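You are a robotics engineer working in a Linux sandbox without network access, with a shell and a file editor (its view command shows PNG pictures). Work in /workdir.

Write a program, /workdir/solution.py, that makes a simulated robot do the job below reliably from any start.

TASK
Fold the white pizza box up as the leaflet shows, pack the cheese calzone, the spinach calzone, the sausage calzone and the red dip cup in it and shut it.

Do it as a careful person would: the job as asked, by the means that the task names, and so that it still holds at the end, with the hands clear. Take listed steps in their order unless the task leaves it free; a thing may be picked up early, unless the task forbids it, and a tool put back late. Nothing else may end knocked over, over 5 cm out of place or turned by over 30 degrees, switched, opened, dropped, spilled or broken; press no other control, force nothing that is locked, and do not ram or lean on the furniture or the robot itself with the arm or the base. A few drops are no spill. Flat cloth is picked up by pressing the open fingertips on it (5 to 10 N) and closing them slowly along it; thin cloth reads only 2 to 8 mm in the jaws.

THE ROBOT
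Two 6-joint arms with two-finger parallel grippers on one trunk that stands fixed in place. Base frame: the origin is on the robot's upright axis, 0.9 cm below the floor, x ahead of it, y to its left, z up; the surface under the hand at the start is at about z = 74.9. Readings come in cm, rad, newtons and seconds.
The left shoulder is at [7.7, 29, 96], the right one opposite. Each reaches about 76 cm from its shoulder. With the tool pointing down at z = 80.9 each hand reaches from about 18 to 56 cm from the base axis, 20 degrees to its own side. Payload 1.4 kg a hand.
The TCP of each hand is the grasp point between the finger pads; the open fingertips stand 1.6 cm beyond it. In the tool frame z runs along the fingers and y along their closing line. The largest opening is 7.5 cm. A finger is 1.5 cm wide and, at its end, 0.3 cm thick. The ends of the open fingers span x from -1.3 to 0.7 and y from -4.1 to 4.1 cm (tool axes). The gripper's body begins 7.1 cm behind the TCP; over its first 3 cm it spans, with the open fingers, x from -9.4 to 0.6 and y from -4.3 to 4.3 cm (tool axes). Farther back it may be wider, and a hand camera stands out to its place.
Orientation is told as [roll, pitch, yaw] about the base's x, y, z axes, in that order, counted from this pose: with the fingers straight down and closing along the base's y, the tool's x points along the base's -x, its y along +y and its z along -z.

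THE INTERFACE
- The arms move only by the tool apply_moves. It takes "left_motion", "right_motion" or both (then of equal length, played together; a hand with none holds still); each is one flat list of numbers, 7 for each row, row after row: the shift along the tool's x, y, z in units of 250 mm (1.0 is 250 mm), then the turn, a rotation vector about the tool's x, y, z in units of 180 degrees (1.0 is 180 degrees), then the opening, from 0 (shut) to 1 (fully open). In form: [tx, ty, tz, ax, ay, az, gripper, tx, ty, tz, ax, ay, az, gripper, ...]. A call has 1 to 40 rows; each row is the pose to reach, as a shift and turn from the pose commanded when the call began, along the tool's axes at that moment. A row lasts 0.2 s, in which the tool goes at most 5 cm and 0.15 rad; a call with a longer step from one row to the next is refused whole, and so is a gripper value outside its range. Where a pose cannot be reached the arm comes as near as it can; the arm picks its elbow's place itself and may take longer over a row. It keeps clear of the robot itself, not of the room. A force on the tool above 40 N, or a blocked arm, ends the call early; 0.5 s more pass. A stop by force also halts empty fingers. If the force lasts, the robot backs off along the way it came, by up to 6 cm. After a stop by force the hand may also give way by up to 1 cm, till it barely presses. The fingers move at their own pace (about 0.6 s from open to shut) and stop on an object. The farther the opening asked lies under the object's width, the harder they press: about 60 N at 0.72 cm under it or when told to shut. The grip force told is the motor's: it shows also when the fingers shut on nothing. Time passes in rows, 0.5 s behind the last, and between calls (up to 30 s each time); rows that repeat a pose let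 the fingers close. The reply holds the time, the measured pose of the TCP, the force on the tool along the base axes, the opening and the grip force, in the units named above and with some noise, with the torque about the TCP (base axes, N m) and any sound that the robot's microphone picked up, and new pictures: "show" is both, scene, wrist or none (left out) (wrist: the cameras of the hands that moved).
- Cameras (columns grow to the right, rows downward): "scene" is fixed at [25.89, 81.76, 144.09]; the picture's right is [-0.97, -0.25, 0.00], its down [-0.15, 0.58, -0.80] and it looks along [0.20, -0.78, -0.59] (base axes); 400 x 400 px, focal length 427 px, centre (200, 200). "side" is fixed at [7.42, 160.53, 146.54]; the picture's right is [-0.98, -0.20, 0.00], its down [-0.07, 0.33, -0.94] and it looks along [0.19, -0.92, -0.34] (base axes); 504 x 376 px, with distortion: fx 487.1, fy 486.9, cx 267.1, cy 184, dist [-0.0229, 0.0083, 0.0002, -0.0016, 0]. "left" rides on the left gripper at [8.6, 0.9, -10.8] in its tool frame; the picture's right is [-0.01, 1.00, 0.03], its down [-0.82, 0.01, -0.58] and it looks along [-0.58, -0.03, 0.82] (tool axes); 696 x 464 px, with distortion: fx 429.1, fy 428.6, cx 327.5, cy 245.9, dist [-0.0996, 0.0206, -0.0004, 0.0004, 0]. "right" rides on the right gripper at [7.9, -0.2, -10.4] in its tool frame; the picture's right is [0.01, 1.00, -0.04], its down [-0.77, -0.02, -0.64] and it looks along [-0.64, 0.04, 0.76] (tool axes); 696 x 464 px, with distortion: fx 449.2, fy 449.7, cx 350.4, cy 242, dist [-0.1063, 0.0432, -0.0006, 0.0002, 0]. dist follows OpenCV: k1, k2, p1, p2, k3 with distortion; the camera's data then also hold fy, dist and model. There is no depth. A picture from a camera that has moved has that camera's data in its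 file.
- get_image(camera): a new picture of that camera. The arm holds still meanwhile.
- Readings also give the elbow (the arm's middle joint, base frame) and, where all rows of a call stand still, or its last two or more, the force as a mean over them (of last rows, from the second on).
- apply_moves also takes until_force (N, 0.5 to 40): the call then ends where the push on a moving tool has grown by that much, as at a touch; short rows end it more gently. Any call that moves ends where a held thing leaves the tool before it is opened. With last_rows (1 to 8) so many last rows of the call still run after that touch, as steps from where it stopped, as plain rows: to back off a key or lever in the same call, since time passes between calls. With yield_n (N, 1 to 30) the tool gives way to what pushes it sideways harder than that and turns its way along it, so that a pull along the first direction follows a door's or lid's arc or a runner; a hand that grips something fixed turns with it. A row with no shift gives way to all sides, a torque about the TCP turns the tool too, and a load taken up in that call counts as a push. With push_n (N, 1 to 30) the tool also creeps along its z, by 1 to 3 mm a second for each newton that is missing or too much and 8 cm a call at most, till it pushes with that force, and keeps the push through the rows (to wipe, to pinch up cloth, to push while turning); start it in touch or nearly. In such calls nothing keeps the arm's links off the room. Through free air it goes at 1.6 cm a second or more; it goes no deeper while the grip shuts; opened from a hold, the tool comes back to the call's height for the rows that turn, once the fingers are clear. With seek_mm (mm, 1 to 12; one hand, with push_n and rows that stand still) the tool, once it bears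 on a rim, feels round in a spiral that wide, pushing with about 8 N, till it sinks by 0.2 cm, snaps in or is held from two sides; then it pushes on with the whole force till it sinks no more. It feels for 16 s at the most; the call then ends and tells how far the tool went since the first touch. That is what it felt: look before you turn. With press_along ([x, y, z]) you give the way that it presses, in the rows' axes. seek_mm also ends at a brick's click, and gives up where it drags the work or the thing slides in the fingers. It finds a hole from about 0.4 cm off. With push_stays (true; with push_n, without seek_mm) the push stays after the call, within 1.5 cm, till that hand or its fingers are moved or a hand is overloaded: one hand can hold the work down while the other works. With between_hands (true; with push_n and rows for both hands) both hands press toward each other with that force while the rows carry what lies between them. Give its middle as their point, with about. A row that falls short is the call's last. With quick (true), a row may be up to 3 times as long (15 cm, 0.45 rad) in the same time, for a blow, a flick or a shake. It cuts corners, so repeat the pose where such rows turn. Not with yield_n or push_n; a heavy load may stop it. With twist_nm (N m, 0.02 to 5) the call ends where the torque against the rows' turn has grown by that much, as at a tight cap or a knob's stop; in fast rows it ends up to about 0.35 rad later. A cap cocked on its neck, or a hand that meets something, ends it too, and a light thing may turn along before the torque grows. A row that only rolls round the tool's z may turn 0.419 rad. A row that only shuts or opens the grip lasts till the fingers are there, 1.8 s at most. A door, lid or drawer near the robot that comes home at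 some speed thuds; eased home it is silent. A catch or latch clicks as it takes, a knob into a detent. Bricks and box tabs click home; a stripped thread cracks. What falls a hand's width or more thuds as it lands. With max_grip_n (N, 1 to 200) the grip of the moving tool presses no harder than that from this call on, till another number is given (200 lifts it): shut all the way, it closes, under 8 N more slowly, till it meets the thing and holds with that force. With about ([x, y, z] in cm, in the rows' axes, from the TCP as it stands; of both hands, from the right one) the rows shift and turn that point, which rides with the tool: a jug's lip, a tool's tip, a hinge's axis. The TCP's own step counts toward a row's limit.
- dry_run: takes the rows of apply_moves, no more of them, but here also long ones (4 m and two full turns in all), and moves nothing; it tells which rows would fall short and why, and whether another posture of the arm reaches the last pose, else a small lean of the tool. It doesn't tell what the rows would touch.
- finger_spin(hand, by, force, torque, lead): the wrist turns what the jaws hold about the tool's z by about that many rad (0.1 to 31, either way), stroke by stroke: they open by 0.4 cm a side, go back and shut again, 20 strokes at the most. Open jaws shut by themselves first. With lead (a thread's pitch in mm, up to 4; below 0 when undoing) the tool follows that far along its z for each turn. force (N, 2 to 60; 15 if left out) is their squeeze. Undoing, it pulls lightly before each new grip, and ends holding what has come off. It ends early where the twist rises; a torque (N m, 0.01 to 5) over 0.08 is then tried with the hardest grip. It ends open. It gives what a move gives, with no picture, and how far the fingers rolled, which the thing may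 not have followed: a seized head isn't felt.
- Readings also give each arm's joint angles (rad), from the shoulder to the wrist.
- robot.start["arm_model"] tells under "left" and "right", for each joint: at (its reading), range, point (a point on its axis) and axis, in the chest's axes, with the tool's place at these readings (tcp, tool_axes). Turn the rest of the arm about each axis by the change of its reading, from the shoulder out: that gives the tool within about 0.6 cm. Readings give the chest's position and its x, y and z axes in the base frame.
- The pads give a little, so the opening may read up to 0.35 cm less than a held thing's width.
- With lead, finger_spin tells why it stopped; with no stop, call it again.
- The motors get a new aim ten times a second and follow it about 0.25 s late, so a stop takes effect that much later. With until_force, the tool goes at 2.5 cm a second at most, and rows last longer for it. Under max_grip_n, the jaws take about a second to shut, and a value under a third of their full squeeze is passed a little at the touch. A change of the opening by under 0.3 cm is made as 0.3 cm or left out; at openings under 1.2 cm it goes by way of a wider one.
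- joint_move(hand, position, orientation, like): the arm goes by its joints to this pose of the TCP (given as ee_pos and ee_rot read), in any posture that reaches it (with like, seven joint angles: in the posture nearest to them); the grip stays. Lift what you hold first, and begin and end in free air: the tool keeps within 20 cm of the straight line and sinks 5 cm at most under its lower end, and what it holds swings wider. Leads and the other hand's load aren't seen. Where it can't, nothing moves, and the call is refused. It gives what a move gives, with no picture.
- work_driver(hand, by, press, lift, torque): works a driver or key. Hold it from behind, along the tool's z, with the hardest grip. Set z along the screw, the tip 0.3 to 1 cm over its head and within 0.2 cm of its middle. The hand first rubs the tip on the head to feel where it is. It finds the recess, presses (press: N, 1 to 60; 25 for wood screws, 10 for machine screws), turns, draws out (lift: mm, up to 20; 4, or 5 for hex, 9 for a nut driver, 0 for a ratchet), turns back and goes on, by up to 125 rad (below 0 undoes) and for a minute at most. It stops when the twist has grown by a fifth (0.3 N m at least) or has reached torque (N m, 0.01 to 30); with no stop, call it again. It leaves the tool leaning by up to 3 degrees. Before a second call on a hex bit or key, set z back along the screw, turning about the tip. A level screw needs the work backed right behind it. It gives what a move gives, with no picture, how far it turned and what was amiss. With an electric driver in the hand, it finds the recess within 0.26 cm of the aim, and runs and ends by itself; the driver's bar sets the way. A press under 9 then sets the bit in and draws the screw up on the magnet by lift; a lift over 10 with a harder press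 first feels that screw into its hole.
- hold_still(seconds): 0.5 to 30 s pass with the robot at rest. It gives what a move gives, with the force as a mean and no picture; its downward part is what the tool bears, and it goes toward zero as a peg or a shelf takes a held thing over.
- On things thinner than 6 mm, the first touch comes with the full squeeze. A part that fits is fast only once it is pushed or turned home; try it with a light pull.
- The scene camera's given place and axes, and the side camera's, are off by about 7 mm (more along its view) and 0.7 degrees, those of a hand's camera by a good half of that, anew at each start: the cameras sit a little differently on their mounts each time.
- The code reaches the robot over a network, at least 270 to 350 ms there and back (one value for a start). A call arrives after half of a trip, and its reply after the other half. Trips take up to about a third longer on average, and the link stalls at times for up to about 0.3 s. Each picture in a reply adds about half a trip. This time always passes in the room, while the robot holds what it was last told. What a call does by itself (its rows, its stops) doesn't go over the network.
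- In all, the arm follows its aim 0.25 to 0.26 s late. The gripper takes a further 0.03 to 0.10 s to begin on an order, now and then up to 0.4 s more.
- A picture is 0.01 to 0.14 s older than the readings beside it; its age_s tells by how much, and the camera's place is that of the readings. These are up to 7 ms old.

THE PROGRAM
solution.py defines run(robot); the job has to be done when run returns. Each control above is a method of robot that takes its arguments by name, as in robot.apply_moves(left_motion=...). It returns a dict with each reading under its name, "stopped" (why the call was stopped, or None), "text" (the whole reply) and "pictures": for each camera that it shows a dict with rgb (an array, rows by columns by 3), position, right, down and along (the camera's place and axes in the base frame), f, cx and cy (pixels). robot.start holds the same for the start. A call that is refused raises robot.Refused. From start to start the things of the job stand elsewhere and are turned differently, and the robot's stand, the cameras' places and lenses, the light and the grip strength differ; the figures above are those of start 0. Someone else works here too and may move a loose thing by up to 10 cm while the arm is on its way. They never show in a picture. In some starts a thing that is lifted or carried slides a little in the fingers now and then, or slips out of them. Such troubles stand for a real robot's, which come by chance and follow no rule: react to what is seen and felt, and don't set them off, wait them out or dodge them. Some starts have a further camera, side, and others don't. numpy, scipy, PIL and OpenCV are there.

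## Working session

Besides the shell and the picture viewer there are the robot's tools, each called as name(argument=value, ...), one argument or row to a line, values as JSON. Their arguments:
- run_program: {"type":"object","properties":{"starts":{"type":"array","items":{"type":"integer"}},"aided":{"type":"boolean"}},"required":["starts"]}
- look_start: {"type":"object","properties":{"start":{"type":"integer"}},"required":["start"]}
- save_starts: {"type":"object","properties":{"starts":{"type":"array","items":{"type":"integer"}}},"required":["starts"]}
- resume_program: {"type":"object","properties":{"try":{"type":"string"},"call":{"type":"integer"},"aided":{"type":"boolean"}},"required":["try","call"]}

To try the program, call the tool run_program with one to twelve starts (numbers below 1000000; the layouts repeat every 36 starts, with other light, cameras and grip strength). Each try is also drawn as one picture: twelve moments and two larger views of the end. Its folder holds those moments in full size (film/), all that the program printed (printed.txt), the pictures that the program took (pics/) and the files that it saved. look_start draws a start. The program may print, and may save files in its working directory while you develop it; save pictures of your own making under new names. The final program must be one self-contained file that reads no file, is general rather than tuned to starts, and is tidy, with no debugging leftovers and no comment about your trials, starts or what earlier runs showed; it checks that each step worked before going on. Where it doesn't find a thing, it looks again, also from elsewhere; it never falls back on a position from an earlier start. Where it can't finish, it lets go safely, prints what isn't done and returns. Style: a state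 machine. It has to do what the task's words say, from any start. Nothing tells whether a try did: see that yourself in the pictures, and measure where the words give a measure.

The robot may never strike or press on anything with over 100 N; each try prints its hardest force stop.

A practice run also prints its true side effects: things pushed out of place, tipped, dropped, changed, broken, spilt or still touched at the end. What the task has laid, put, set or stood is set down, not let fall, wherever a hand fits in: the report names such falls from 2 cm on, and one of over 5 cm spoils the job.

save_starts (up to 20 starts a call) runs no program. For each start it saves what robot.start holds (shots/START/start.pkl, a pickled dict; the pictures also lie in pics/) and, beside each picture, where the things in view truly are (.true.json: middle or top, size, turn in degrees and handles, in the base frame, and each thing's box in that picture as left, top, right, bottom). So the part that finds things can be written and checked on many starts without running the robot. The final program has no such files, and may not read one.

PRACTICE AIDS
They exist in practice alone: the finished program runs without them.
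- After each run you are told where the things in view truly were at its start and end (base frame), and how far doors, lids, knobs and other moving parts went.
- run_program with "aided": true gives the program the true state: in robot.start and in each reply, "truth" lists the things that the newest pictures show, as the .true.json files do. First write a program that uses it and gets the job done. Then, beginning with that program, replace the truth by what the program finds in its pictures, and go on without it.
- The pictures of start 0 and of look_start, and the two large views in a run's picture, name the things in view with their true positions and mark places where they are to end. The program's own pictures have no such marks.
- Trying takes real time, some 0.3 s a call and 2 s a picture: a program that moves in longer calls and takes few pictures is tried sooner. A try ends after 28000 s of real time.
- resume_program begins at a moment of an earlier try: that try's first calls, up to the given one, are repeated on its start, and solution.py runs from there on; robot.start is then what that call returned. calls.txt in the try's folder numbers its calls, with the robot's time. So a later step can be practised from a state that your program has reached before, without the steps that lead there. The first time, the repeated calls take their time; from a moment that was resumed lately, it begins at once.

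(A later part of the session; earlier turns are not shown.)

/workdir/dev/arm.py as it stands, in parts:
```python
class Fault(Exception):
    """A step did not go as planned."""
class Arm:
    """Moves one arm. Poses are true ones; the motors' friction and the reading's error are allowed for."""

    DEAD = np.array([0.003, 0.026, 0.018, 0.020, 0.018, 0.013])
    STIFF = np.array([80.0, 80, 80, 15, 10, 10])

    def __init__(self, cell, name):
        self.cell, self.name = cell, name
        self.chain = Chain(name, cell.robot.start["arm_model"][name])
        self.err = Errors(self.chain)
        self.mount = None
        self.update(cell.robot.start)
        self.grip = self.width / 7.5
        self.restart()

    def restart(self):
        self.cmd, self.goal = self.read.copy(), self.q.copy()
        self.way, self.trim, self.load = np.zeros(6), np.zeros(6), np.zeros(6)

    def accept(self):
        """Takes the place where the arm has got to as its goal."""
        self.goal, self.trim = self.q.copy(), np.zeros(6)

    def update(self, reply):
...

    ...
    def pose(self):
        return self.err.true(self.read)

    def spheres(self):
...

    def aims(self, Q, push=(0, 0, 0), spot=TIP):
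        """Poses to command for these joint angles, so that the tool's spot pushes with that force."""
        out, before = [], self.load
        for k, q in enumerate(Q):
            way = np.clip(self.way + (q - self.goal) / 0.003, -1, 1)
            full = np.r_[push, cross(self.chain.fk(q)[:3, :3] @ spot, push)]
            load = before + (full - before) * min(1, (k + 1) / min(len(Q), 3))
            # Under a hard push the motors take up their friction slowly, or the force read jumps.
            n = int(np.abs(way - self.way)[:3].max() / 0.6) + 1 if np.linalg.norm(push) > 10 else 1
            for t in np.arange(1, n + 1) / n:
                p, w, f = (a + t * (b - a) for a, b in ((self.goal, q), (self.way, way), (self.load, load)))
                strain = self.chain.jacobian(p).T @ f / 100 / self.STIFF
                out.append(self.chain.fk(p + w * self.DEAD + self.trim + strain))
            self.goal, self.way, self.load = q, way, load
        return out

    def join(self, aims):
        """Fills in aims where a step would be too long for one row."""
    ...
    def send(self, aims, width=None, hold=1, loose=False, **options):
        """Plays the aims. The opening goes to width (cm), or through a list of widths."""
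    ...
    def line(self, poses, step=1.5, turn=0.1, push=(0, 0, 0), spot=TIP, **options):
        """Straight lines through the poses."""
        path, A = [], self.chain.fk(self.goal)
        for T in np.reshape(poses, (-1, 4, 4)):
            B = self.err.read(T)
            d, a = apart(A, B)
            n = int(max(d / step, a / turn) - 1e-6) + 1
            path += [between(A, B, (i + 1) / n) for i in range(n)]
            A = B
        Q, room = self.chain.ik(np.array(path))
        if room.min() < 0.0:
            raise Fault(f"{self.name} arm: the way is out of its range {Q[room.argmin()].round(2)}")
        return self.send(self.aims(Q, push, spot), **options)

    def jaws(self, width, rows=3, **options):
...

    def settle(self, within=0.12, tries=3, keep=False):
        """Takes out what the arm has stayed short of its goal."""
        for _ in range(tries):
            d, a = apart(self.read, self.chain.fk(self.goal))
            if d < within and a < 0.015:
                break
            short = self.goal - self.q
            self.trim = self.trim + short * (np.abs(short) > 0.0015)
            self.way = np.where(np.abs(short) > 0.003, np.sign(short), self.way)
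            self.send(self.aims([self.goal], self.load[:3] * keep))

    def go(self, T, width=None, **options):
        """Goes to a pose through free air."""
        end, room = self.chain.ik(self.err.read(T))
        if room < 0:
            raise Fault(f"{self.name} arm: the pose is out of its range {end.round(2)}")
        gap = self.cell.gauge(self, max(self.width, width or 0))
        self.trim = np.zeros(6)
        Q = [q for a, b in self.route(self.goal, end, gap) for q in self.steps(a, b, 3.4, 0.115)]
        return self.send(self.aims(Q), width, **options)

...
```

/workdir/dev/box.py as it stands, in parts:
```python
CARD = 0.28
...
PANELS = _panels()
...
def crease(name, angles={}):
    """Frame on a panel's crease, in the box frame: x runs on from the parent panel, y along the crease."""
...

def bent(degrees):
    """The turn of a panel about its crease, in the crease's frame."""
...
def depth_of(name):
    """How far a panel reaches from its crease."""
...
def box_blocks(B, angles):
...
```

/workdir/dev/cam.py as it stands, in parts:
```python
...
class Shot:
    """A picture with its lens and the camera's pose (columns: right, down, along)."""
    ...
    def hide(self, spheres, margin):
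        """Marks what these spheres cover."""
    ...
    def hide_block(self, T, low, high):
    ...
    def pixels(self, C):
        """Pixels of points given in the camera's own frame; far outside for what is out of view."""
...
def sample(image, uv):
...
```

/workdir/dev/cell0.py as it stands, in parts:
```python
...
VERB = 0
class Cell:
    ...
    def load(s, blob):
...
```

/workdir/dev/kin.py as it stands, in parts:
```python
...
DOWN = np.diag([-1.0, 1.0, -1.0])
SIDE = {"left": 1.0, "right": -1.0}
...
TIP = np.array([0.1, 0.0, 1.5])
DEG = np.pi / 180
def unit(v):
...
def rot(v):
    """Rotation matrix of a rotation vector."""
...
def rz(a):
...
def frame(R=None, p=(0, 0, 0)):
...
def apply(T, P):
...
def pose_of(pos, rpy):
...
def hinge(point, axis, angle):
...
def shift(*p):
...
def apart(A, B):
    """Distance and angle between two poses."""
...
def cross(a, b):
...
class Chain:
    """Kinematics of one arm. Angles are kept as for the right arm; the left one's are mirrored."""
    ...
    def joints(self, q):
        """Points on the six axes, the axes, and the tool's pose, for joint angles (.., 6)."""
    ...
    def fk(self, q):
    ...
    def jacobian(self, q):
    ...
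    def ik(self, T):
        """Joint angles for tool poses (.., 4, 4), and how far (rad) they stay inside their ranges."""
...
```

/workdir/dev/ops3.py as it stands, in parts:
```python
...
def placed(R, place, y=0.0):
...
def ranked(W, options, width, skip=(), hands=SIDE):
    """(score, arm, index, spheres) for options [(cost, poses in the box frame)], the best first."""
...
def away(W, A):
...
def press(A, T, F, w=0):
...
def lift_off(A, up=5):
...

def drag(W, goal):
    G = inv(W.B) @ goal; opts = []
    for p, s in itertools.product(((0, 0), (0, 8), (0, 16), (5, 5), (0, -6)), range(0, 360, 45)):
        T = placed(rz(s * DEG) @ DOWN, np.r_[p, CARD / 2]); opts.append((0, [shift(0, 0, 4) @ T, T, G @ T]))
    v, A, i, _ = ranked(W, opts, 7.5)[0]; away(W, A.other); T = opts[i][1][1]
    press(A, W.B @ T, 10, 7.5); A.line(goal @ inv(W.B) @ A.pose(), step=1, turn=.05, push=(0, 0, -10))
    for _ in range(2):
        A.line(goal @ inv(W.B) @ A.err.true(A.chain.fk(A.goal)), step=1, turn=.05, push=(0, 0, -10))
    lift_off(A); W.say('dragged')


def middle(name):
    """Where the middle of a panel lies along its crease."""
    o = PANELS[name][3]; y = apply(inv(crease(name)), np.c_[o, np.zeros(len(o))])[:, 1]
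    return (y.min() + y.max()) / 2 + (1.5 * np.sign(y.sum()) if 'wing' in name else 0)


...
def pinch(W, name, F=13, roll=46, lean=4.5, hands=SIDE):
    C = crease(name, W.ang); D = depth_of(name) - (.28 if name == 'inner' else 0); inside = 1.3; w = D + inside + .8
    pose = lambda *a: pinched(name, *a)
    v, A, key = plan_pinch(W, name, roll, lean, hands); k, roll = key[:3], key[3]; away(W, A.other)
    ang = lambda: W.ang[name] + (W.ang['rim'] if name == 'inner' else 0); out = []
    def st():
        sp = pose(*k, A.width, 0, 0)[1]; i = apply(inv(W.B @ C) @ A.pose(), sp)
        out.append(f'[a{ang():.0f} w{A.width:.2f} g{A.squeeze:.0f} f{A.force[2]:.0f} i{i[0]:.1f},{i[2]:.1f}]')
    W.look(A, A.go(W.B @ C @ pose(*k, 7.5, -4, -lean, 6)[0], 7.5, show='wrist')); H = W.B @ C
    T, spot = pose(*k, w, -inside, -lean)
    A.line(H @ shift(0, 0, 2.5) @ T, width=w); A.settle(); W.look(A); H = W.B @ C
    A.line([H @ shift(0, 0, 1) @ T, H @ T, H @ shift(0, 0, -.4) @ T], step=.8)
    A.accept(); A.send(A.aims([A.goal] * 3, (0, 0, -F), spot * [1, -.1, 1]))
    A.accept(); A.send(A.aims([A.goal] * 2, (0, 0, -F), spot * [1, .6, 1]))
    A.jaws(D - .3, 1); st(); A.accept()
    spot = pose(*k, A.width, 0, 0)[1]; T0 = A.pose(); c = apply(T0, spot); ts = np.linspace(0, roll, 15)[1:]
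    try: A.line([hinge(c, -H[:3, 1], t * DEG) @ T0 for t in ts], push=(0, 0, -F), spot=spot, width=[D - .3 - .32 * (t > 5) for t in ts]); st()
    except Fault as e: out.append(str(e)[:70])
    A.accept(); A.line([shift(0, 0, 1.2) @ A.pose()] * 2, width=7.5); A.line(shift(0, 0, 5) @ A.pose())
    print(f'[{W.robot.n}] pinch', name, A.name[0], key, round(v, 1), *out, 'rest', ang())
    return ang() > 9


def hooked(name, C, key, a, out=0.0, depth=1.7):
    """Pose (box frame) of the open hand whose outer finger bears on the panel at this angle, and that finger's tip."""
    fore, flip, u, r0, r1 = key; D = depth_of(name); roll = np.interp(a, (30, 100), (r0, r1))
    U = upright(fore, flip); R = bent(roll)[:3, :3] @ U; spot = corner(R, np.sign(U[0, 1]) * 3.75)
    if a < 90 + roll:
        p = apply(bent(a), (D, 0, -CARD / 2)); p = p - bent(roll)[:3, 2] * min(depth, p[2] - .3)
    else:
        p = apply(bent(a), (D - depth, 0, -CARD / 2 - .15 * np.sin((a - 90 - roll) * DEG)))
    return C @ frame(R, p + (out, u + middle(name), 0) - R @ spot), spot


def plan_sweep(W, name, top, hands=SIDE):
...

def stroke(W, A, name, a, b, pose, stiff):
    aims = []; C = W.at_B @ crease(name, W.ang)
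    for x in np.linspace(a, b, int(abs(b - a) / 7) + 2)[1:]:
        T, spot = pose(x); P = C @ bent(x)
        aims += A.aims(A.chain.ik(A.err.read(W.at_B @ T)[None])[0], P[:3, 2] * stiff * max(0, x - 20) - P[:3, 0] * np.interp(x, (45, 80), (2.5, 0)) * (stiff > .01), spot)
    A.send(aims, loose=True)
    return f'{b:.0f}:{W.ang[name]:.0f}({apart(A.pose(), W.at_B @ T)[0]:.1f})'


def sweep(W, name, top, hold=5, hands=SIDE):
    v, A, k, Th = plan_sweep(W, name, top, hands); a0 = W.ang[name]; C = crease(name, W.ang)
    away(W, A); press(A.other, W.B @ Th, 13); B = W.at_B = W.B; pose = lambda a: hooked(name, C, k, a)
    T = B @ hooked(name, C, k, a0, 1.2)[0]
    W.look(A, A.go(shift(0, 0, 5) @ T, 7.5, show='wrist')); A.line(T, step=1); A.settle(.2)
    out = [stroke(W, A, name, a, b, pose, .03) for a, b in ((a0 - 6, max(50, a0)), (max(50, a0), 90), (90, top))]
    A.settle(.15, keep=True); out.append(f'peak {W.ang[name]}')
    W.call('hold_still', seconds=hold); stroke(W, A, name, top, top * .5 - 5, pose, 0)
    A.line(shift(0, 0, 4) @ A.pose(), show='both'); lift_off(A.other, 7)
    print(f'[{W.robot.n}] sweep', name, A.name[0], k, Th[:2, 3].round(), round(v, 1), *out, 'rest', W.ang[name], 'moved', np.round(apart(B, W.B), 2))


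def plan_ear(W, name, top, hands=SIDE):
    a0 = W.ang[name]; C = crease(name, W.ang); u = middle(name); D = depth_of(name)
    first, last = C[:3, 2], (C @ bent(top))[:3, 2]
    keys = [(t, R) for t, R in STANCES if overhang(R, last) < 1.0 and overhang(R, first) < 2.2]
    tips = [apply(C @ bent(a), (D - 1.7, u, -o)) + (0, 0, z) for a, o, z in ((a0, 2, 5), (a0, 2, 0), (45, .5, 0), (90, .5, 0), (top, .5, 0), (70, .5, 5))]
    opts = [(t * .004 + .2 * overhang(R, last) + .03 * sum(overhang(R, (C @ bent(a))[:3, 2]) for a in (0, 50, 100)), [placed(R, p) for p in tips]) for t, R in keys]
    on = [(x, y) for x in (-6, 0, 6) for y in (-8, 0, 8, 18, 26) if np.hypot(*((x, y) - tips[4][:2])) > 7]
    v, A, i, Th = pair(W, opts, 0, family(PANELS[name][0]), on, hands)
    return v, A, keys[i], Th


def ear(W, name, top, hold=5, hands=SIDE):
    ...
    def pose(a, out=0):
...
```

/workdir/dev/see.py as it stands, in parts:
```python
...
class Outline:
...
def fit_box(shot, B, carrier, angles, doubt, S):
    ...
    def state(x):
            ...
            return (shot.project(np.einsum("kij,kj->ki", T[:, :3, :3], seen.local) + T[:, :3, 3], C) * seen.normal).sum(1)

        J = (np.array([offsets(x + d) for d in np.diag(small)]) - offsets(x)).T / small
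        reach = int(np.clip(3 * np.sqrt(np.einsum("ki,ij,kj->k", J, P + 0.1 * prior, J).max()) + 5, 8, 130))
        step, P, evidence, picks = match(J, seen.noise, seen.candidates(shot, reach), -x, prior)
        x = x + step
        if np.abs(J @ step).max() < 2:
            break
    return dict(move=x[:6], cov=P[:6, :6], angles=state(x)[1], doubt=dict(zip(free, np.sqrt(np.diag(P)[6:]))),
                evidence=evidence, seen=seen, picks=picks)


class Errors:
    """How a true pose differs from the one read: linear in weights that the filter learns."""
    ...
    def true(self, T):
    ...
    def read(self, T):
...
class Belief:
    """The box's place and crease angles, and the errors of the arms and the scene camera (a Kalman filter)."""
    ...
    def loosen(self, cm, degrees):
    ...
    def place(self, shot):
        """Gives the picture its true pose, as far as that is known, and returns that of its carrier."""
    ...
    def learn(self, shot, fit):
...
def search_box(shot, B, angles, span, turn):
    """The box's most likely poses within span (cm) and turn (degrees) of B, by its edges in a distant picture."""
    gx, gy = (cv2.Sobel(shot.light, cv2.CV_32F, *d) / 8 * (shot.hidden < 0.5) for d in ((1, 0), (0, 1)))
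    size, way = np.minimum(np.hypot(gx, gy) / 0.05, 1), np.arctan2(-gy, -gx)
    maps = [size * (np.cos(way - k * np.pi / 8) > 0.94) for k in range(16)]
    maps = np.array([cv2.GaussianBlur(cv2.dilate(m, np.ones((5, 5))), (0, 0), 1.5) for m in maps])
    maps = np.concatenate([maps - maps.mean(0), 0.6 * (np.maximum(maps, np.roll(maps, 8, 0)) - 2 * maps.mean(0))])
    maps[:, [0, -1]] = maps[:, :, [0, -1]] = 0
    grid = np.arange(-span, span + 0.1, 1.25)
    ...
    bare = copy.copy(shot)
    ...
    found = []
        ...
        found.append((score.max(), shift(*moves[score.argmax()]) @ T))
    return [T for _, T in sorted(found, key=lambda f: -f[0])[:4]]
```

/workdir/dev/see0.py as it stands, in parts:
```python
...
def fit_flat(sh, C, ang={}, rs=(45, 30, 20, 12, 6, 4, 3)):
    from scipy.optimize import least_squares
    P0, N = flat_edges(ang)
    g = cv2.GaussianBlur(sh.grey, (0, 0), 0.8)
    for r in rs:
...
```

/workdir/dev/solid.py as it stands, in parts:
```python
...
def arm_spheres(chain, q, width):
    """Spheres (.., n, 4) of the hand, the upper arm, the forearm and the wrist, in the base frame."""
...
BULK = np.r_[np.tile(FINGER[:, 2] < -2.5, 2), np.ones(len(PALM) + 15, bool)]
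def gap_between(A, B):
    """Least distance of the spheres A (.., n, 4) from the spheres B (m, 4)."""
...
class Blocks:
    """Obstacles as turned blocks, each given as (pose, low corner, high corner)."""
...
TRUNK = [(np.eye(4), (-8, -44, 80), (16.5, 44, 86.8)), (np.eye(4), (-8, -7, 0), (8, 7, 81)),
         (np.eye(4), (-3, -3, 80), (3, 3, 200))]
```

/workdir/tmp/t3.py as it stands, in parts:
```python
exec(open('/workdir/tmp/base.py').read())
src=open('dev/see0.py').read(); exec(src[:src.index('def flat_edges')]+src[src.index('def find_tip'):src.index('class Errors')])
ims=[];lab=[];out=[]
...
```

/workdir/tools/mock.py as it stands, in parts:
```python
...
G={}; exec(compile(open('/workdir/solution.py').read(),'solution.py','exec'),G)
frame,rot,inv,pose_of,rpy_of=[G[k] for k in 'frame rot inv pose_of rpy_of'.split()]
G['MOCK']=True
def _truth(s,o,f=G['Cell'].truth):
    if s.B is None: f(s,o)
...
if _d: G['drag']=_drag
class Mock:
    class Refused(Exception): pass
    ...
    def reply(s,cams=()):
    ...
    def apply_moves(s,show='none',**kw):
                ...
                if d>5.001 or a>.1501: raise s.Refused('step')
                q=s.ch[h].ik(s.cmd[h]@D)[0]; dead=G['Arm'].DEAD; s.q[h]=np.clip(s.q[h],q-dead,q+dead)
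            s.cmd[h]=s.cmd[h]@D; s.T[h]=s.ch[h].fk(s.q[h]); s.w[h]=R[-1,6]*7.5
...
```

View /workdir/tmp/b.png

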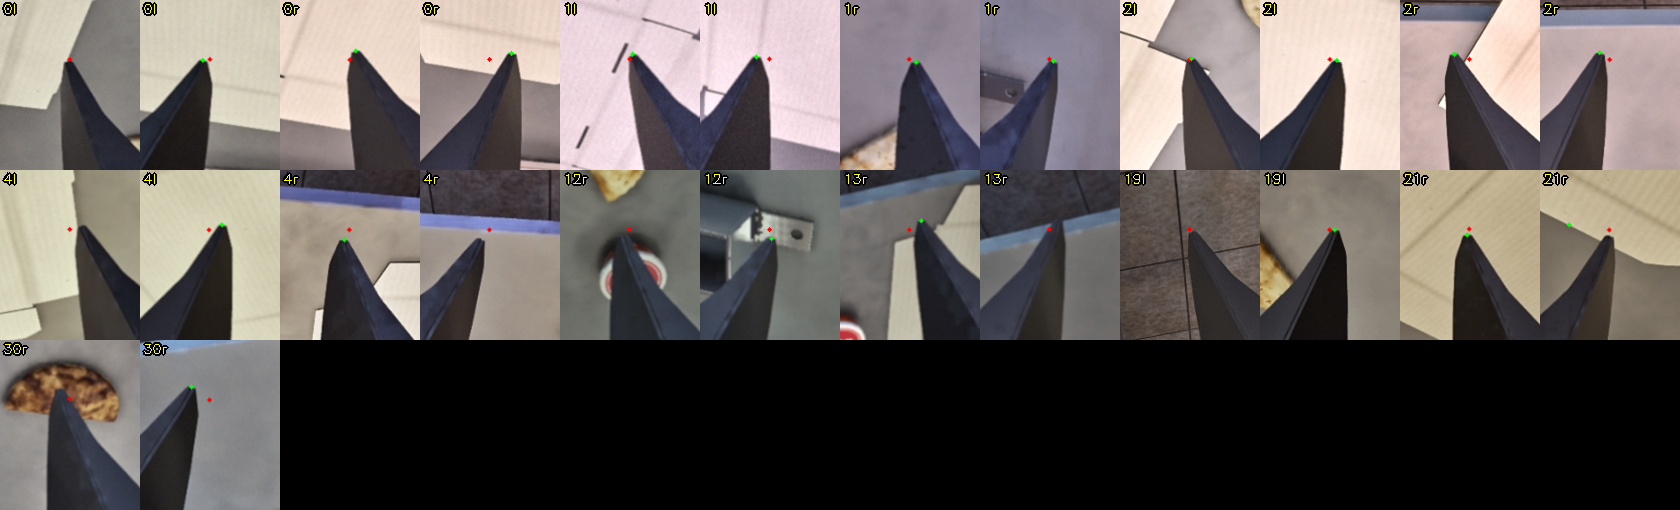

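```bash
cd /workdir && cat > tmp/db.py <<'E'
exec(open('/workdir/tmp/base.py').read())
def data(d):
    L=pickle.load(open(d+'/log.pkl','rb')); s=L[0]['out']; out={}
    for h in SIDE:
        ch=Chain(h,s['arm_model'][h]); cmd=pose_of(s[h+'_ee_pos'],s[h+'_ee_rot']); q0=ch.ik(cmd)[0]; D=[]; play=q0.copy(); dead=np.array([0.003, 0.026, 0.018, 0.020, 0.018, 0.013])*1.3
        for e in L[1:]:
            o=e['out']
            if h+'_ee_pos' not in o: continue
            T=pose_of(o[h+'_ee_pos'],o[h+'_ee_rot']); q=ch.ik(T)[0]
            if h+'_motion' in e['kw']:
                R=np.reshape(e['kw'][h+'_motion'],(-1,7)); Ts=np.array([cmd@frame(rot(r[3:6]*np.pi),r[:3]*25) for r in R]); cmd=Ts[-1]; Q=ch.ik(Ts)[0]
                if o['stopped'] or 'out of reach' in o['text']: cmd=T
                elif apply(T,TIP)[2]>77.5: D.append((q,Q[-1]-q,(np.abs(q-q0)>.01)&(np.sign(q-q0)==np.sign(Q[-1]-q))&(np.abs(np.diff(Q[-6:],axis=0)).sum(0)-np.abs(Q[-1]-Q[-6:][0])<1e-3),np.abs(Q[-1]-Q[-4:][0])))
            elif e['call']=='joint_move': break
            q0=q
        if len(D)>8: out[h]=(ch,*map(np.array,zip(*D)))
    return out
for d in sys.argv[1:]:
  for h,(ch,q,e,m,v) in data(sorted(glob.glob(f'runs/{d}*'))[0]).items():
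    P=ch.joints(q)[0]; r=np.linalg.norm((P[:,4]-P[:,1])[:,:2],axis=1)
    print(d,h,*[f"j{j}: "+' '.join(f'{np.median(x):.0f}±{np.std(x):.0f}' for x in (1e3*e[m[:,j]&(e[:,j]*s>0),j] for s in(1,-1)) if len(x))+' |' for j in range(6)])
    k=m[:,1]; A=np.c_[np.sign(e[k,1]),np.sign(e[k,1])*(r[k]-35)/10,np.ones(k.sum()),(r[k]-35)/10,np.sign(e[k,1])*v[k,1]*10]; c=np.linalg.lstsq(A,1e3*e[k,1])[0]; print('    j1',c.round(1),np.std(A@c-1e3*e[k,1]).round(1))
E
python3 tmp/db.py 004_start0 004_start9 004_start17 029 031 022 2>&1 | cut -c1-200
```

```text
004_start0 left j0: 6±3 -6±2 | j1: 26±4 -27±5 | j2: 17±6 -25±8 | j3: 18±5 -20±6 | j4: 15±2 -14±3 | j5: 14±3 -12±2 |
    j1 [26.3  5.5 -2.9 -1.9 12.7] 3.8
004_start0 right j0: 5±2 -4±1 | j1: 20±3 -23±6 | j2: 15±6 -20±7 | j3: 19±5 -21±6 | j4: 17±2 -18±2 | j5: 13±3 -13±2 |
    j1 [23.8  6.3 -4.8 -1.   0. ] 3.9
004_start9 left j0: 6±3 -7±2 | j1: 22±4 -27±3 | j2: 16±4 -17±11 | j3: 15±6 -21±5 | j4: 18±2 -18±2 | j5: 16±3 -12±3 |
    j1 [24.3  3.  -1.6 -2.3 21.8] 3.3
004_start9 right j0: 4±2 -6±2 | j1: 26±5 -31±5 | j2: 17±7 -20±6 | j3: 19±6 -20±4 | j4: 20±1 -18±3 | j5: 13±2 -12±3 |
    j1 [24.2  7.3 -8.1  5.  -1.4] 4.0
004_start17 left j0: 4±2 -5±1 | j1: 24±3 -27±6 | j2: 18±3 -22±5 | j3: 18±3 -24±4 | j4: 21±2 -19±3 | j5: 18±1 -16±2 |
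    j1 [25.8  6.3 -3.6 -3.7 19.7] 2.5
004_start17 right j0: 7±2 -6±2 | j1: 28±3 -32±4 | j2: 14±4 -18±7 | j3: 17±5 -17±5 | j4: 17±3 -13±2 | j5: 12±1 -11±2 |
    j1 [ 27.9   3.9  -2.6  -2.2 -10.1] 3.2
029 left j0: 7±4 -7±2 | j1: 52±42 -26±10 | j2: 22±12 -17±8 | j3: 33±12 -33±61 | j4: 21±17 -17±15 | j5: 20±34 -16±3 |
    j1 [ 55.1  49.3  13.8  35.2 -19.2] 21.4
031 left j0: 10±2 -10±3 | j1: 19±11 -25±8 | j2: 10±5 -27±24 | j3: 25±2 -21±37 | j4: 23±0 -22±2 | j5: 17±4 -11±6 |
    j1 [31.8  6.7 -0.7  3.5 -6.9] 9.0
022 left j0: 12±49 -6±4 | j1: 25±66 -21±11 | j2: 15±53 -21±57 | j3: 17±8 -26±25 | j4: 17±74 -18±2 | j5: 23±31 -15±5 |
    j1 [29.6 10.4 10.5  9.7 23.1] 43.1
022 right j0: 4±16 -8±3 | j1: 22±4 -28±9 | j2: 13±6 -18±7 | j3: 29±6 -24±5 | j4: 13±4 -17±4 | j5: 12±2 -17±4 |
    j1 [24.8  6.4 -2.9 -2.4 -2.1] 4.4
```

```bash
cd /workdir && cat > tmp/db2.py <<'E'
s_=open('/workdir/tmp/db.py').read(); exec(s_[:s_.index('for d in sys.argv')])
D=[v for d in('004_start0','004_start9','004_start17') for v in data('runs/'+d).values()]
for j in range(6):
    A=[];y=[]
    for ch,q,e,m,v in D:
        P,Ax,T=ch.joints(q); k=m[:,j]; lev=np.abs(np.cross(Ax[:,j],(P[:,4]+T[:,:3,3])/2-P[:,j])[:,2])[k]; s=np.sign(e[k,j])
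        A.append(np.c_[s,s*lev,np.ones(k.sum())]); y.append(1e3*e[k,j])
    A=np.vstack(A); y=np.concatenate(y); c=np.linalg.lstsq(A,y)[0]; print(j,c.round(2),np.std(A@c-y).round(1),np.abs(A[:,1]).mean().round(1))
E
python3 tmp/db2.py
```

```text
0 [ 5.41  0.   -0.16] 2.5 0.0
1 [ 6.29  0.54 -4.27] 4.0 37.6
2 [ 2.59  0.61 -2.58] 6.3 25.8
3 [19.11  0.35 -0.79] 5.3 2.1
4 [17.51  0.03  0.16] 2.9 2.4
5 [12.84  1.45  1.44] 3.1 0.5
```

```bash
cd /workdir && python3 - <<'E'
s=open('dev/arm.py').read()
s=s.replace("DEAD = np.array([0.003, 0.026, 0.018, 0.020, 0.018, 0.013])","DEAD = np.array([0.0055, 0.0055, 0.0035, 0.018, 0.017, 0.013])\n    SAG = np.array([0, 0.004, 0.0025, 0.001, 0, 0])")
s=s.replace("        self.mount = None\n","        self.offset = np.eye(4)\n        self.trim = np.zeros((2, 6))\n")
s=s.replace("self.way, self.trim, self.load = np.zeros(6), np.zeros(6), np.zeros(6)","self.way, self.load = np.zeros(6), np.zeros(6)")
s=s.replace("self.goal, self.trim = self.q.copy(), np.zeros(6)","self.goal = self.q.copy()")
s=s.replace('''        return self.err.true(self.read)
''','''        return self.err.true(self.read) @ self.offset

    def reading(self, T):
        """What is read when the tool truly stands at T."""
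        return self.err.read(T @ inv(self.offset))
''')
s=s.replace("self.err.read(T)\n","self.reading(T)\n").replace("self.chain.ik(self.err.read(T))","self.chain.ik(self.reading(T))")
s=s.replace('''                strain = self.chain.jacobian(p).T @ f / 100 / self.STIFF
                out.append(self.chain.fk(p + w * self.DEAD + self.trim + strain))''','''                J = self.chain.jacobian(p)
                friction = w * (self.DEAD + 0.00055 * np.abs(J[2])) + ((1 - w) * self.trim[0] + (1 + w) * self.trim[1]) / 2
                out.append(self.chain.fk(p + friction - self.SAG + J.T @ f / 100 / self.STIFF))''')
a=s.index("    def settle("); b=s.index("    def go(")
s=s[:a]+'''    def adapt(self, rate):
        """Learns each joint's friction, in the way that it last went, from how far it stayed short."""
        short = np.clip(self.goal - self.q, -0.02, 0.02) * (np.abs(self.way) > 0.9)
        self.trim[(self.way > 0).astype(int), range(6)] += rate * short

    def settle(self, within=0.15, tries=3):
        """In free air, takes out what the arm has stayed short of its goal."""
        for _ in range(tries):
            d, a = apart(self.read, self.chain.fk(self.goal))
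            if d < within and a < 0.015:
                break
            self.adapt(0.9)
            short = self.goal - self.q
            self.way = np.where(np.abs(short) > 0.003, np.sign(short), self.way)
            self.send(self.aims([self.goal]))

'''+s[b:]
s=s.replace("        self.trim = np.zeros(6)\n        Q = [q for","        self.trim *= 0.5\n        Q = [q for")
open('dev/arm.py','w').write(s)
z=open('dev/see0.py').read()
open('dev/see.py','a').write('''

def find_tip(shot, grey, place):
    """Pixel of a dark fingertip that is expected at this place of the tool frame, or None."""
    near, ahead = shot.pixels(apply(inv(shot.mount), [place, place + (0.4, 0, 0.6)]))
    d = unit(ahead - near)
    n = np.array([-d[1], d[0]])
    a, b = np.meshgrid(np.arange(-60, 40, 0.5), np.arange(-45, 45, 0.5), indexing="ij")
    g = sample(grey, near + a[..., None] * d + b[..., None] * n)
    dark, bright = np.percentile(g[:10], 12), np.percentile(g[-60:], 30)
    if bright < dark + 50:
        return None
    mask = cv2.morphologyEx((g < (dark + bright) / 2).astype(np.uint8), cv2.MORPH_OPEN, np.ones((5, 5), np.uint8))
    labels = cv2.connectedComponents(mask)[1]
    if not labels[0].any():
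        return None
    mask = labels == np.bincount(labels[0][labels[0] > 0]).argmax()
    top = np.nonzero(mask.any(1))[0].max()
    if not 8 < top < 190 or mask[top - 8].sum() > 34:
        return None
    return near + (a[top, 0] + 0.25) * d + b[top - 4][mask[top - 4]].mean() * n


def tool_offset(shots):
    """Where the open fingers stand against where the camera's data put them, from several pictures, or None."""
    shot, grey = shots[0], np.max([s.grey for s in shots], 0)
    tips = np.array([(0.7, 3.85, 1.35), (0.7, -3.85, 1.35)])
    found = [find_tip(shot, grey, p) for p in tips]
    if found[0] is None or found[1] is None:
        return None
    fit = least_squares(lambda x: (shot.pixels(apply(inv(shot.mount), tips + x)) - found).ravel(), np.zeros(3))
    return shift(*fit.x) if np.abs(fit.fun).max() < 3.5 else None
''')
s=open('dev/see.py').read(); open('dev/see.py','w').write("from scipy.optimize import least_squares\n\n"+s)
E
cat > dev/cell.py <<'E'
import itertools


class Cell:
    """The robot and what it knows of the things before it."""

    def __init__(self, robot):
        self.robot = robot
        self.arms = {name: Arm(self, name) for name in SIDE}
        self.box = Belief({"scene": Errors(), **{name: arm.err for name, arm in self.arms.items()}})
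        self.things = {}
        self.take(robot.start)

    @property
    def B(self):
        return self.box.B

    @property
    def ang(self):
        return self.box.angles

    @property
    def table(self):
        return self.B[2, 3] - CARD / 2

    def call(self, control, **arguments):
        return self.take(getattr(self.robot, control)(**arguments))

    def take(self, reply):
        for arm in self.arms.values():
            arm.update(reply)
        self.fresh = [self.shot(p, c) for c, p in (reply.get("pictures") or {}).items() if c in self.box.errors]
        return reply

    def shot(self, picture, camera):
        shot = Shot(picture, camera, self.arms[camera].read if camera in SIDE else None)
        self.box.place(shot)
        for name, arm in self.arms.items():
            shot.hide(arm.spheres(), 0.4 if name == camera else 1.0)
        shot.hide_block(*TRUNK[0])
        return shot

    def snap(self, camera):
        self.call("get_image", camera=camera)
        return self.fresh[0]

    def study(self, shots=None):
        """Learns from the pictures that agree with the box as it is known; tells whether all did."""
        good = True
        for shot in self.fresh if shots is None else shots:
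            fit = self.box.fit(shot)
            if fit and fit["evidence"] > 12 and fit["share"] > 0.6:
                self.box.learn(shot, fit)
            elif fit and fit["share"] <= 0.6:
                good = False
            self.noted(shot, fit)
        return good

    def noted(self, shot, fit):
        pass

    def find_box(self, around, span, turn, others=()):
        """Searches the scene picture for the box; the other pictures help to choose."""
        shot, trials = self.snap("scene"), []
        for T in search_box(shot, around, self.ang, span, turn):
            trial = copy.deepcopy(self.box)
            trial.B, evidence = T, 0
            trial.loosen(2, 3)
            for s in (shot, *others):
                fit = trial.fit(s)
                if fit:
                    trial.learn(s, fit)
                    evidence += fit["evidence"]
            trials.append((evidence, T))
        evidence, T = max(trials, key=lambda t: t[0])
        if evidence < 50:
            raise Fault("the box is not in sight")
        self.box.B = T
        self.box.loosen(2, 3)
        self.study([shot, *others])

    def measure(self, name, low, high, shots=None):
        """Finds the angle of a crease between these bounds."""
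        shots = self.fresh if shots is None else shots
        self.box.doubt[name] = 5.0

        def evidence(a):
            return sum(fit["evidence"] for fit in (self.box.fit(s, {**self.ang, name: a}) for s in shots) if fit)

        self.ang[name] = max(np.linspace(low, high, int((high - low) / 7) + 2), key=evidence)
        self.study(shots)
        return self.ang[name]

    def fixed(self):
        return TRUNK + list(self.things.values())

    def gauge(self, arm, width):
        """A function that tells how far the arm, at given joint angles, stays from everything."""
        blocks = Blocks(self.fixed() + list(box_blocks(self.B, self.ang).values()))
        other = arm.other.spheres()[BULK]

        def gap(q):
            S = arm_spheres(arm.chain, q, width)
            own = np.linalg.norm(S[..., -17:-16, :3] - S[..., -15:-3, :3], axis=-1) - S[..., -15:-3, 3] - 2
            return np.min([blocks.gap(S), (S[..., 2] - S[..., 3]).min(-1) - self.table,
                           gap_between(S[..., BULK, :], other) - 0.5, own.min(-1)], 0)

        return gap

    def park(self, arm, **options):
        s = SIDE[arm.name]
        arm.go(pose_of([27, 44 * s, 97], [0, -0.15, 0.5 * s]), 7.5, **options)
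E
python3 - <<'E'
s=open('/workdir/dev/see.py').read()
s=s.replace('''    return dict(move=x[:6], cov=P[:6, :6], angles=state(x)[1], doubt=dict(zip(free, np.sqrt(np.diag(P)[6:]))),
                evidence=evidence, seen=seen, picks=picks)''','''    due = np.where(seen.bright, 2.0, 0.7)
    return dict(move=x[:6], cov=P[:6, :6], angles=state(x)[1], doubt=dict(zip(free, np.sqrt(np.diag(P)[6:]))),
                evidence=evidence - due @ ~picks, share=(due @ picks + 4) / (due.sum() + 4), seen=seen, picks=picks)''')
s=s.replace('''    return [T for _, T in sorted(found, key=lambda f: -f[0])[:4]]''','''    peaks = [f for k, f in enumerate(found) if f[0] == max(g[0] for g in found[max(k - 2, 0):k + 3])]
    return [T for _, T in sorted(peaks, key=lambda f: -f[0])[:4]]''')
open('/workdir/dev/see.py','w').write(s)
E
cat > dev/dev.py <<'E'
TRUE = {'right side': 'side+', 'left side': 'side-', 'front wall': 'front', 'wall top': 'rim', 'inner wall': 'inner', 'back wall': 'back', 'lid': 'lid', 'lid flap': 'flap',
        'right lid wing': 'wing+', 'left lid wing': 'wing-', 'right front ear': 'front ear+', 'left front ear': 'front ear-', 'right back ear': 'back ear+', 'left back ear': 'back ear-'}
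MOCK = False; VERB = 0
def short(n): return n.replace('front ear', 'fe').replace('back ear', 'be')


class Dev(Cell):
    """Development only: keeps the truth beside the belief."""
    def take(s, o):
        if not hasattr(s, 'tru'): s.tru = {n: 0.0 for n in PANELS}; s.tthings = {}
        T = {t['name']: t for t in o.get('truth', [])}; s.seen = {}
        for k, v in TRUE.items():
            if 'white pizza box ' + k in T: s.seen[v] = s.tru[v] = T['white pizza box ' + k]['now']
        for n, t in T.items():
            if 'pizza' not in n and 'size' in t: s.tthings[n] = (frame(rz(t['yaw'] * DEG), t['centre']), -np.array(t['size']) / 2, np.array(t['size']) / 2)
        s.b = T.get('white pizza box', getattr(s, 'b', None))
        for l in o.get('text', '').split('\n'):
            if 'sound' in l or 'hear' in l or 'click' in l: print('   ##', l)
        return super().take(o)
    def noted(s, shot, fit):
        if fit and (VERB or fit['share'] < .7): print('  look', s.robot.n, shot.camera, round(fit['evidence']), round(fit['share'], 2), fit['move'][:3].round(2))
    def say(s, tag, *arms, only=None):
        print(f'[{s.robot.n}]', tag, *[f'{short(k)}={v:.0f}' + (f'({s.ang[k]:.0f})' if abs(s.ang[k] - v) > 2.5 and not only else '') for k, v in sorted(s.seen.items()) if (abs(v) > 1.5 if only is None else k in only)],
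              *[f'| {a.name[0]} {apply(inv(s.B) @ a.pose(), TIP).round(1)} F{(s.B[:3,:3].T@a.force).round(0)} w{a.width}' for a in arms], '|', *s.b['centre'][:2], s.b['yaw'], s.b['tilt'] or '')
    def dump(s):
        import pickle
        d = {k: v for k, v in s.__dict__.items() if k not in ('robot', 'arms', 'box', 'fresh')}
        pickle.dump(({n: {k: v for k, v in a.__dict__.items() if k not in ('cell', 'chain', 'err')} for n, a in s.arms.items()}, {n: e.weights for n, e in s.box.errors.items()},
                     {k: v for k, v in s.box.__dict__.items() if k != 'errors'}, d), open(f'state{s.robot.n}.pkl', 'wb'))
        print('dump', s.robot.n)
    def load(s):
        import pickle, base64
        A, E, K, d = pickle.loads(base64.b64decode(BLOB)); s.__dict__.update(d); s.box.__dict__.update(K); s.robot.n = BLOB_N
        for n in A: s.arms[n].__dict__.update(A[n])
        for n in E: s.box.errors[n].weights = E[n]
E
cat > blob <<'E'
#!/usr/bin/env python3
import sys,glob,base64
f=glob.glob(f'/workdir/runs/{sys.argv[1]}*/state{sys.argv[2]}.pkl')[0]
open('/workdir/dev/blob.py','w').write(f"BLOB_N = {sys.argv[2]}\nBLOB = '{base64.b64encode(open(f,'rb').read()).decode()}'\n")
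E
chmod +x blob
python3 - <<'E'
s=open('/workdir/dev/ops3.py').read()
def sub(a,b,new):
    global s
    i=s.index(a); j=s.index(b) if b else len(s); s=s[:i]+new+s[j:]
sub("def drag(","def middle(","")
sub("    ang = lambda: W.ang[name]","def hooked(",'''    A.go(W.B @ C @ pose(*k, 7.5, -2, -lean, 7)[0], 7.5, show='both'); W.study(); H = W.B @ C
    T, spot = pose(*k, w, -inside, -lean)
    A.line(H @ shift(0, 0, 2) @ T, width=w); A.settle(.2)
    A.line([H @ shift(0, 0, 1) @ T, H @ T, H @ shift(0, 0, -.3) @ T], step=.8)
    A.accept(); A.send(A.aims([A.goal] * 3, (0, 0, -F), spot * [1, -.1, 1]))
    A.accept(); A.send(A.aims([A.goal] * 2, (0, 0, -F), spot * [1, .6, 1])); i0 = apply(inv(H) @ A.pose(), spot)
    A.jaws(D - .3, 1); A.accept(); w1 = A.width
    spot = pose(*k, A.width, 0, 0)[1]; T0 = A.pose(); c = apply(T0, spot); ts = np.linspace(0, roll, 15)[1:]
    A.line([hinge(c, -H[:3, 1], t * DEG) @ T0 for t in ts], push=(0, 0, -F), spot=spot, width=[D - .3 - .32 * (t > 5) for t in ts], loose=True); peak = W.tru[name]; w2 = A.width
    A.accept(); A.line([shift(0, 0, 1.2) @ A.pose()] * 2, width=7.5)
    A.line([shift(0, 0, 3) @ A.pose(), H @ pose(*k, 7.5, -2, 0, 7)[0]], show='both'); W.box.loosen(.5, 1)
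    if name == 'inner': W.box.doubt['rim'] = 4
    W.measure(name, 0, 35)
    W.say(f'pinch {name} {A.name[0]} {key} {v:.1f} i{i0.round(1)} w{w1} {w2} peak {peak}')
    return W.ang[name] > 8


''')
sub("def stroke(","def plan_ear(",'''def stroke(W, A, name, a, b, pose, stiff, **options):
    aims = []; C = W.B @ crease(name, W.ang)
    for x in np.linspace(a, b, int(abs(b - a) / 7) + 2):
        T, spot = pose(x); P = C @ bent(x)
        aims += A.aims(A.chain.ik(A.reading(W.B @ T)[None])[0], P[:3, 2] * stiff * max(0, x - 20) - P[:3, 0] * np.interp(x, (45, 80), (2.5, 0)) * (stiff > .01), spot)
    A.send(aims, loose=True, **options)
    return f'{b:.0f}:{W.tru[name]:.0f}{(inv(C)[:3, :3] @ (apply(A.pose(), spot) - apply(W.B @ T, spot)))[::2].round(1)}'


def firm(A, T, spot, tries=3):
    """Pushes on until the tool's spot is where it would be at T."""
    for _ in range(tries):
        short = apply(T, spot) - apply(A.pose(), spot)
        if np.linalg.norm(short) < .2: break
        A.send(A.aims(A.chain.ik((shift(*short.clip(-1, 1)) @ A.chain.fk(A.goal))[None])[0], A.load[:3], spot), loose=True)


def sweep(W, name, top, hold=5, hands=SIDE):
    v, A, k, Th = plan_sweep(W, name, top, hands); a0 = W.ang[name]; C = crease(name, W.ang); out = []
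    away(W, A); press(A.other, W.B @ Th, 13); W.box.loosen(.3, .5); pose = lambda a: hooked(name, C, k, a)
    A.go(shift(0, 0, 5) @ W.B @ hooked(name, C, k, a0, 1.2)[0], 7.5, show='wrist'); W.study()
    T = W.B @ hooked(name, C, k, a0, 1.2)[0]; A.line(shift(0, 0, .8) @ T); A.settle(.2); A.line(T)
    if a0 < 24:
        d = np.clip(depth_of(name) * np.sin(a0 * DEG) - .5, .4, 1.5)
        out.append(stroke(W, A, name, a0 - 2, 70, lambda a: hooked(name, C, k, a, 0, d), .03)); a0 = 30
        A.line([W.B @ hooked(name, C, k, a, o, d)[0] for a, o, d in ((50, 0, d), (30, .5, d + .3), (25, 1.2, 1.7))], loose=True); out.append(W.tru[name])
    out += [stroke(W, A, name, a, b, pose, .03) for a, b in ((a0 - 2, 90), (90, top))]
    firm(A, W.B @ pose(top)[0], pose(top)[1]); out.append(f'peak {W.tru[name]}')
    W.call('hold_still', seconds=hold); stroke(W, A, name, top, top * .5 - 5, pose, 0)
    A.line(shift(0, 0, 5) @ A.pose(), show='both'); W.box.loosen(.5, 1); W.measure(name, 30, 115); lift_off(A.other, 7); W.box.loosen(.2, .5)
    W.say(f'sweep {name} {A.name[0]} {k} {v:.1f} ' + ' '.join(map(str, out)))


''')
sub("    away(W, A); press(A.other, W.B @ Th, 13); B = W.at_B",None,'''    away(W, A); press(A.other, W.B @ Th, 13); W.box.loosen(.3, .5); side = PANELS[name][0]; T = pose(a0, 1.3)[0]
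    A.go(W.B @ shift(*C[:3, 1] * np.sign(C[2, 1]) * 5) @ T, 0, show='wrist'); W.study(); A.line(W.B @ T, step=1); A.settle(.2)
    out = [stroke(W, A, name, a, b, pose, .007) + f'/{W.tru[side]:.0f}' for a, b in ((a0 - 6, 90), (90, top))]
    firm(A, W.B @ pose(top)[0], TIP); out.append(f'peak {W.tru[name]}/{W.tru[side]}')
    W.call('hold_still', seconds=hold); stroke(W, A, name, top, top * .5 - 10, pose, 0)
    A.line(shift(0, 0, 5) @ A.pose(), show='both'); W.box.loosen(.3, 1); W.box.doubt[side] = 4; W.measure(name, 30, 115); lift_off(A.other, 7); W.box.loosen(.2, .5)
    W.say(f'ear {name} {A.name[0]} {t} {v:.1f} ' + ' '.join(out))
''')
open('/workdir/dev/ops4.py','w').write(s)
E
cat > dev/e10.py <<'E'
def calibrate(W):
    first = [s for s in W.fresh if s.camera in SIDE]
    for A in W.arms.values(): W.park(A)
    W.find_box(shift(41, 7, 74.3), 26, 180, first)
    for A in W.arms.values():
        away(W, A.other); shots = [s for s in first if s.camera == A.name]
        for h, spins in ((15, (0, 180)), (11, (90, 270)), (12, (45, 135, 225, 315))):
            opts = [(t * .01 + abs(y - 3) * .01, [placed(rot(Y * -t * DEG) @ rz(s * DEG) @ DOWN, np.array([0, y, h]))]) for t in (0, 15) for s in spins for y in (-8, 12, 20)]
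            for _, _, i, _ in ranked(W, opts, 7.5, (), [A.name])[:1]:
                A.go(W.B @ opts[i][1][0], 7.5, show='wrist'); W.study(); shots += W.fresh
        A.offset = tool_offset(shots)


def main(robot):
    W = Dev(robot); W.things = W.tthings
    W.things['leaflet'] = (frame(rz(.15), [80, 8, 75]), (-12, -22, 0), (12, 22, 27))
    calibrate(W)
    for name in ('side+', 'side-'):
        for _ in range(3):
            if pinch(W, name): break
        sweep(W, name, 145)
    W.dump()
    for name in ('front ear+', 'front ear-', 'back ear+', 'back ear-'):
        ear(W, name, 148)
    W.dump()
E
python3 - <<'E'
s=open('/workdir/tools/mock.py').read()
a=s.index("def _truth"); b=s.index("class Mock")
s=s[:a]+'''def _find(W,*a,**k):
    if W.B[0,3]==0: W.box.B=frame(G['rz'](np.radians(W.b['yaw'])),W.b['centre'])
def _measure(W,name,lo,hi,shots=None): W.ang[name]=(lo+hi)/2+5; return W.ang[name]
G['Cell'].find_box=_find; G['Cell'].study=lambda *a:True; G['Cell'].measure=_measure; G['tool_offset']=lambda s:np.eye(4)
_a=G['Arm'].aims; G['Arm'].aims=lambda s,Q,push=(0,0,0),spot=None:_a(s,Q)
'''+s[b:].replace("dead=G['Arm'].DEAD; s.q[h]=np.clip(s.q[h],q-dead,q+dead)","dead=G['Arm'].DEAD+.00055*np.abs(s.ch[h].jacobian(q)[2]); q=q+G['Arm'].SAG; s.q[h]=np.clip(s.q[h],q-dead,q+dead)")
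open('/workdir/tools/mock.py','w').write(s)
E
./mk kin cam box solid see arm cell dev ops4 e10; python3 tools/mock.py 18 | cut -c1-150
```

```text
[19] pinch side+ l (0, -1, 0, 36) 0.5 i[-1.3 -0.  -0.2] w5.0200000000000005 4.7 peak 0.0 | 39.9 17.2 179.0 
[34] sweep side+ l (20, -1, 0, -10, -10) 0.9 70:0[-0.  0.] 0.0 90:0[-0.  0.] 145:0[0. 0.] peak 0.0 | 39.9 17.2 179.0 
[44] pinch side- l (10, -1, 0, 46) 0.4 i[-1.4  0.  -0.2] w5.0200000000000005 4.7 peak 0.0 | 39.9 17.2 179.0 
[59] sweep side- l (-10, 1, 3, 0, -5) 0.8 70:0[0. 0.] 0.0 90:0[0. 0.] 145:0[0. 0.] peak 0.0 | 39.9 17.2 179.0 
dump 59
[71] ear front ear+ l 0 1.0 90:-0[0. 0.]/0 148:-0[0. 0.]/0 peak -0.0/0.0 | 39.9 17.2 179.0 
[83] ear front ear- l 0 1.0 90:-0[ 0. -0.]/0 148:-0[ 0. -0.]/0 peak -0.0/0.0 | 39.9 17.2 179.0 
[95] ear back ear+ l 15 0.9 90:0[0. 0.]/0 148:0[0. 0.]/0 peak 0.0/0.0 | 39.9 17.2 179.0 
[107] ear back ear- r 30 0.8 90:0[-0. -0.]/0 148:0[-0. -0.]/0 peak 0.0/0.0 | 39.9 17.2 179.0 
dump 107
calls 107 cpu 4.2
```

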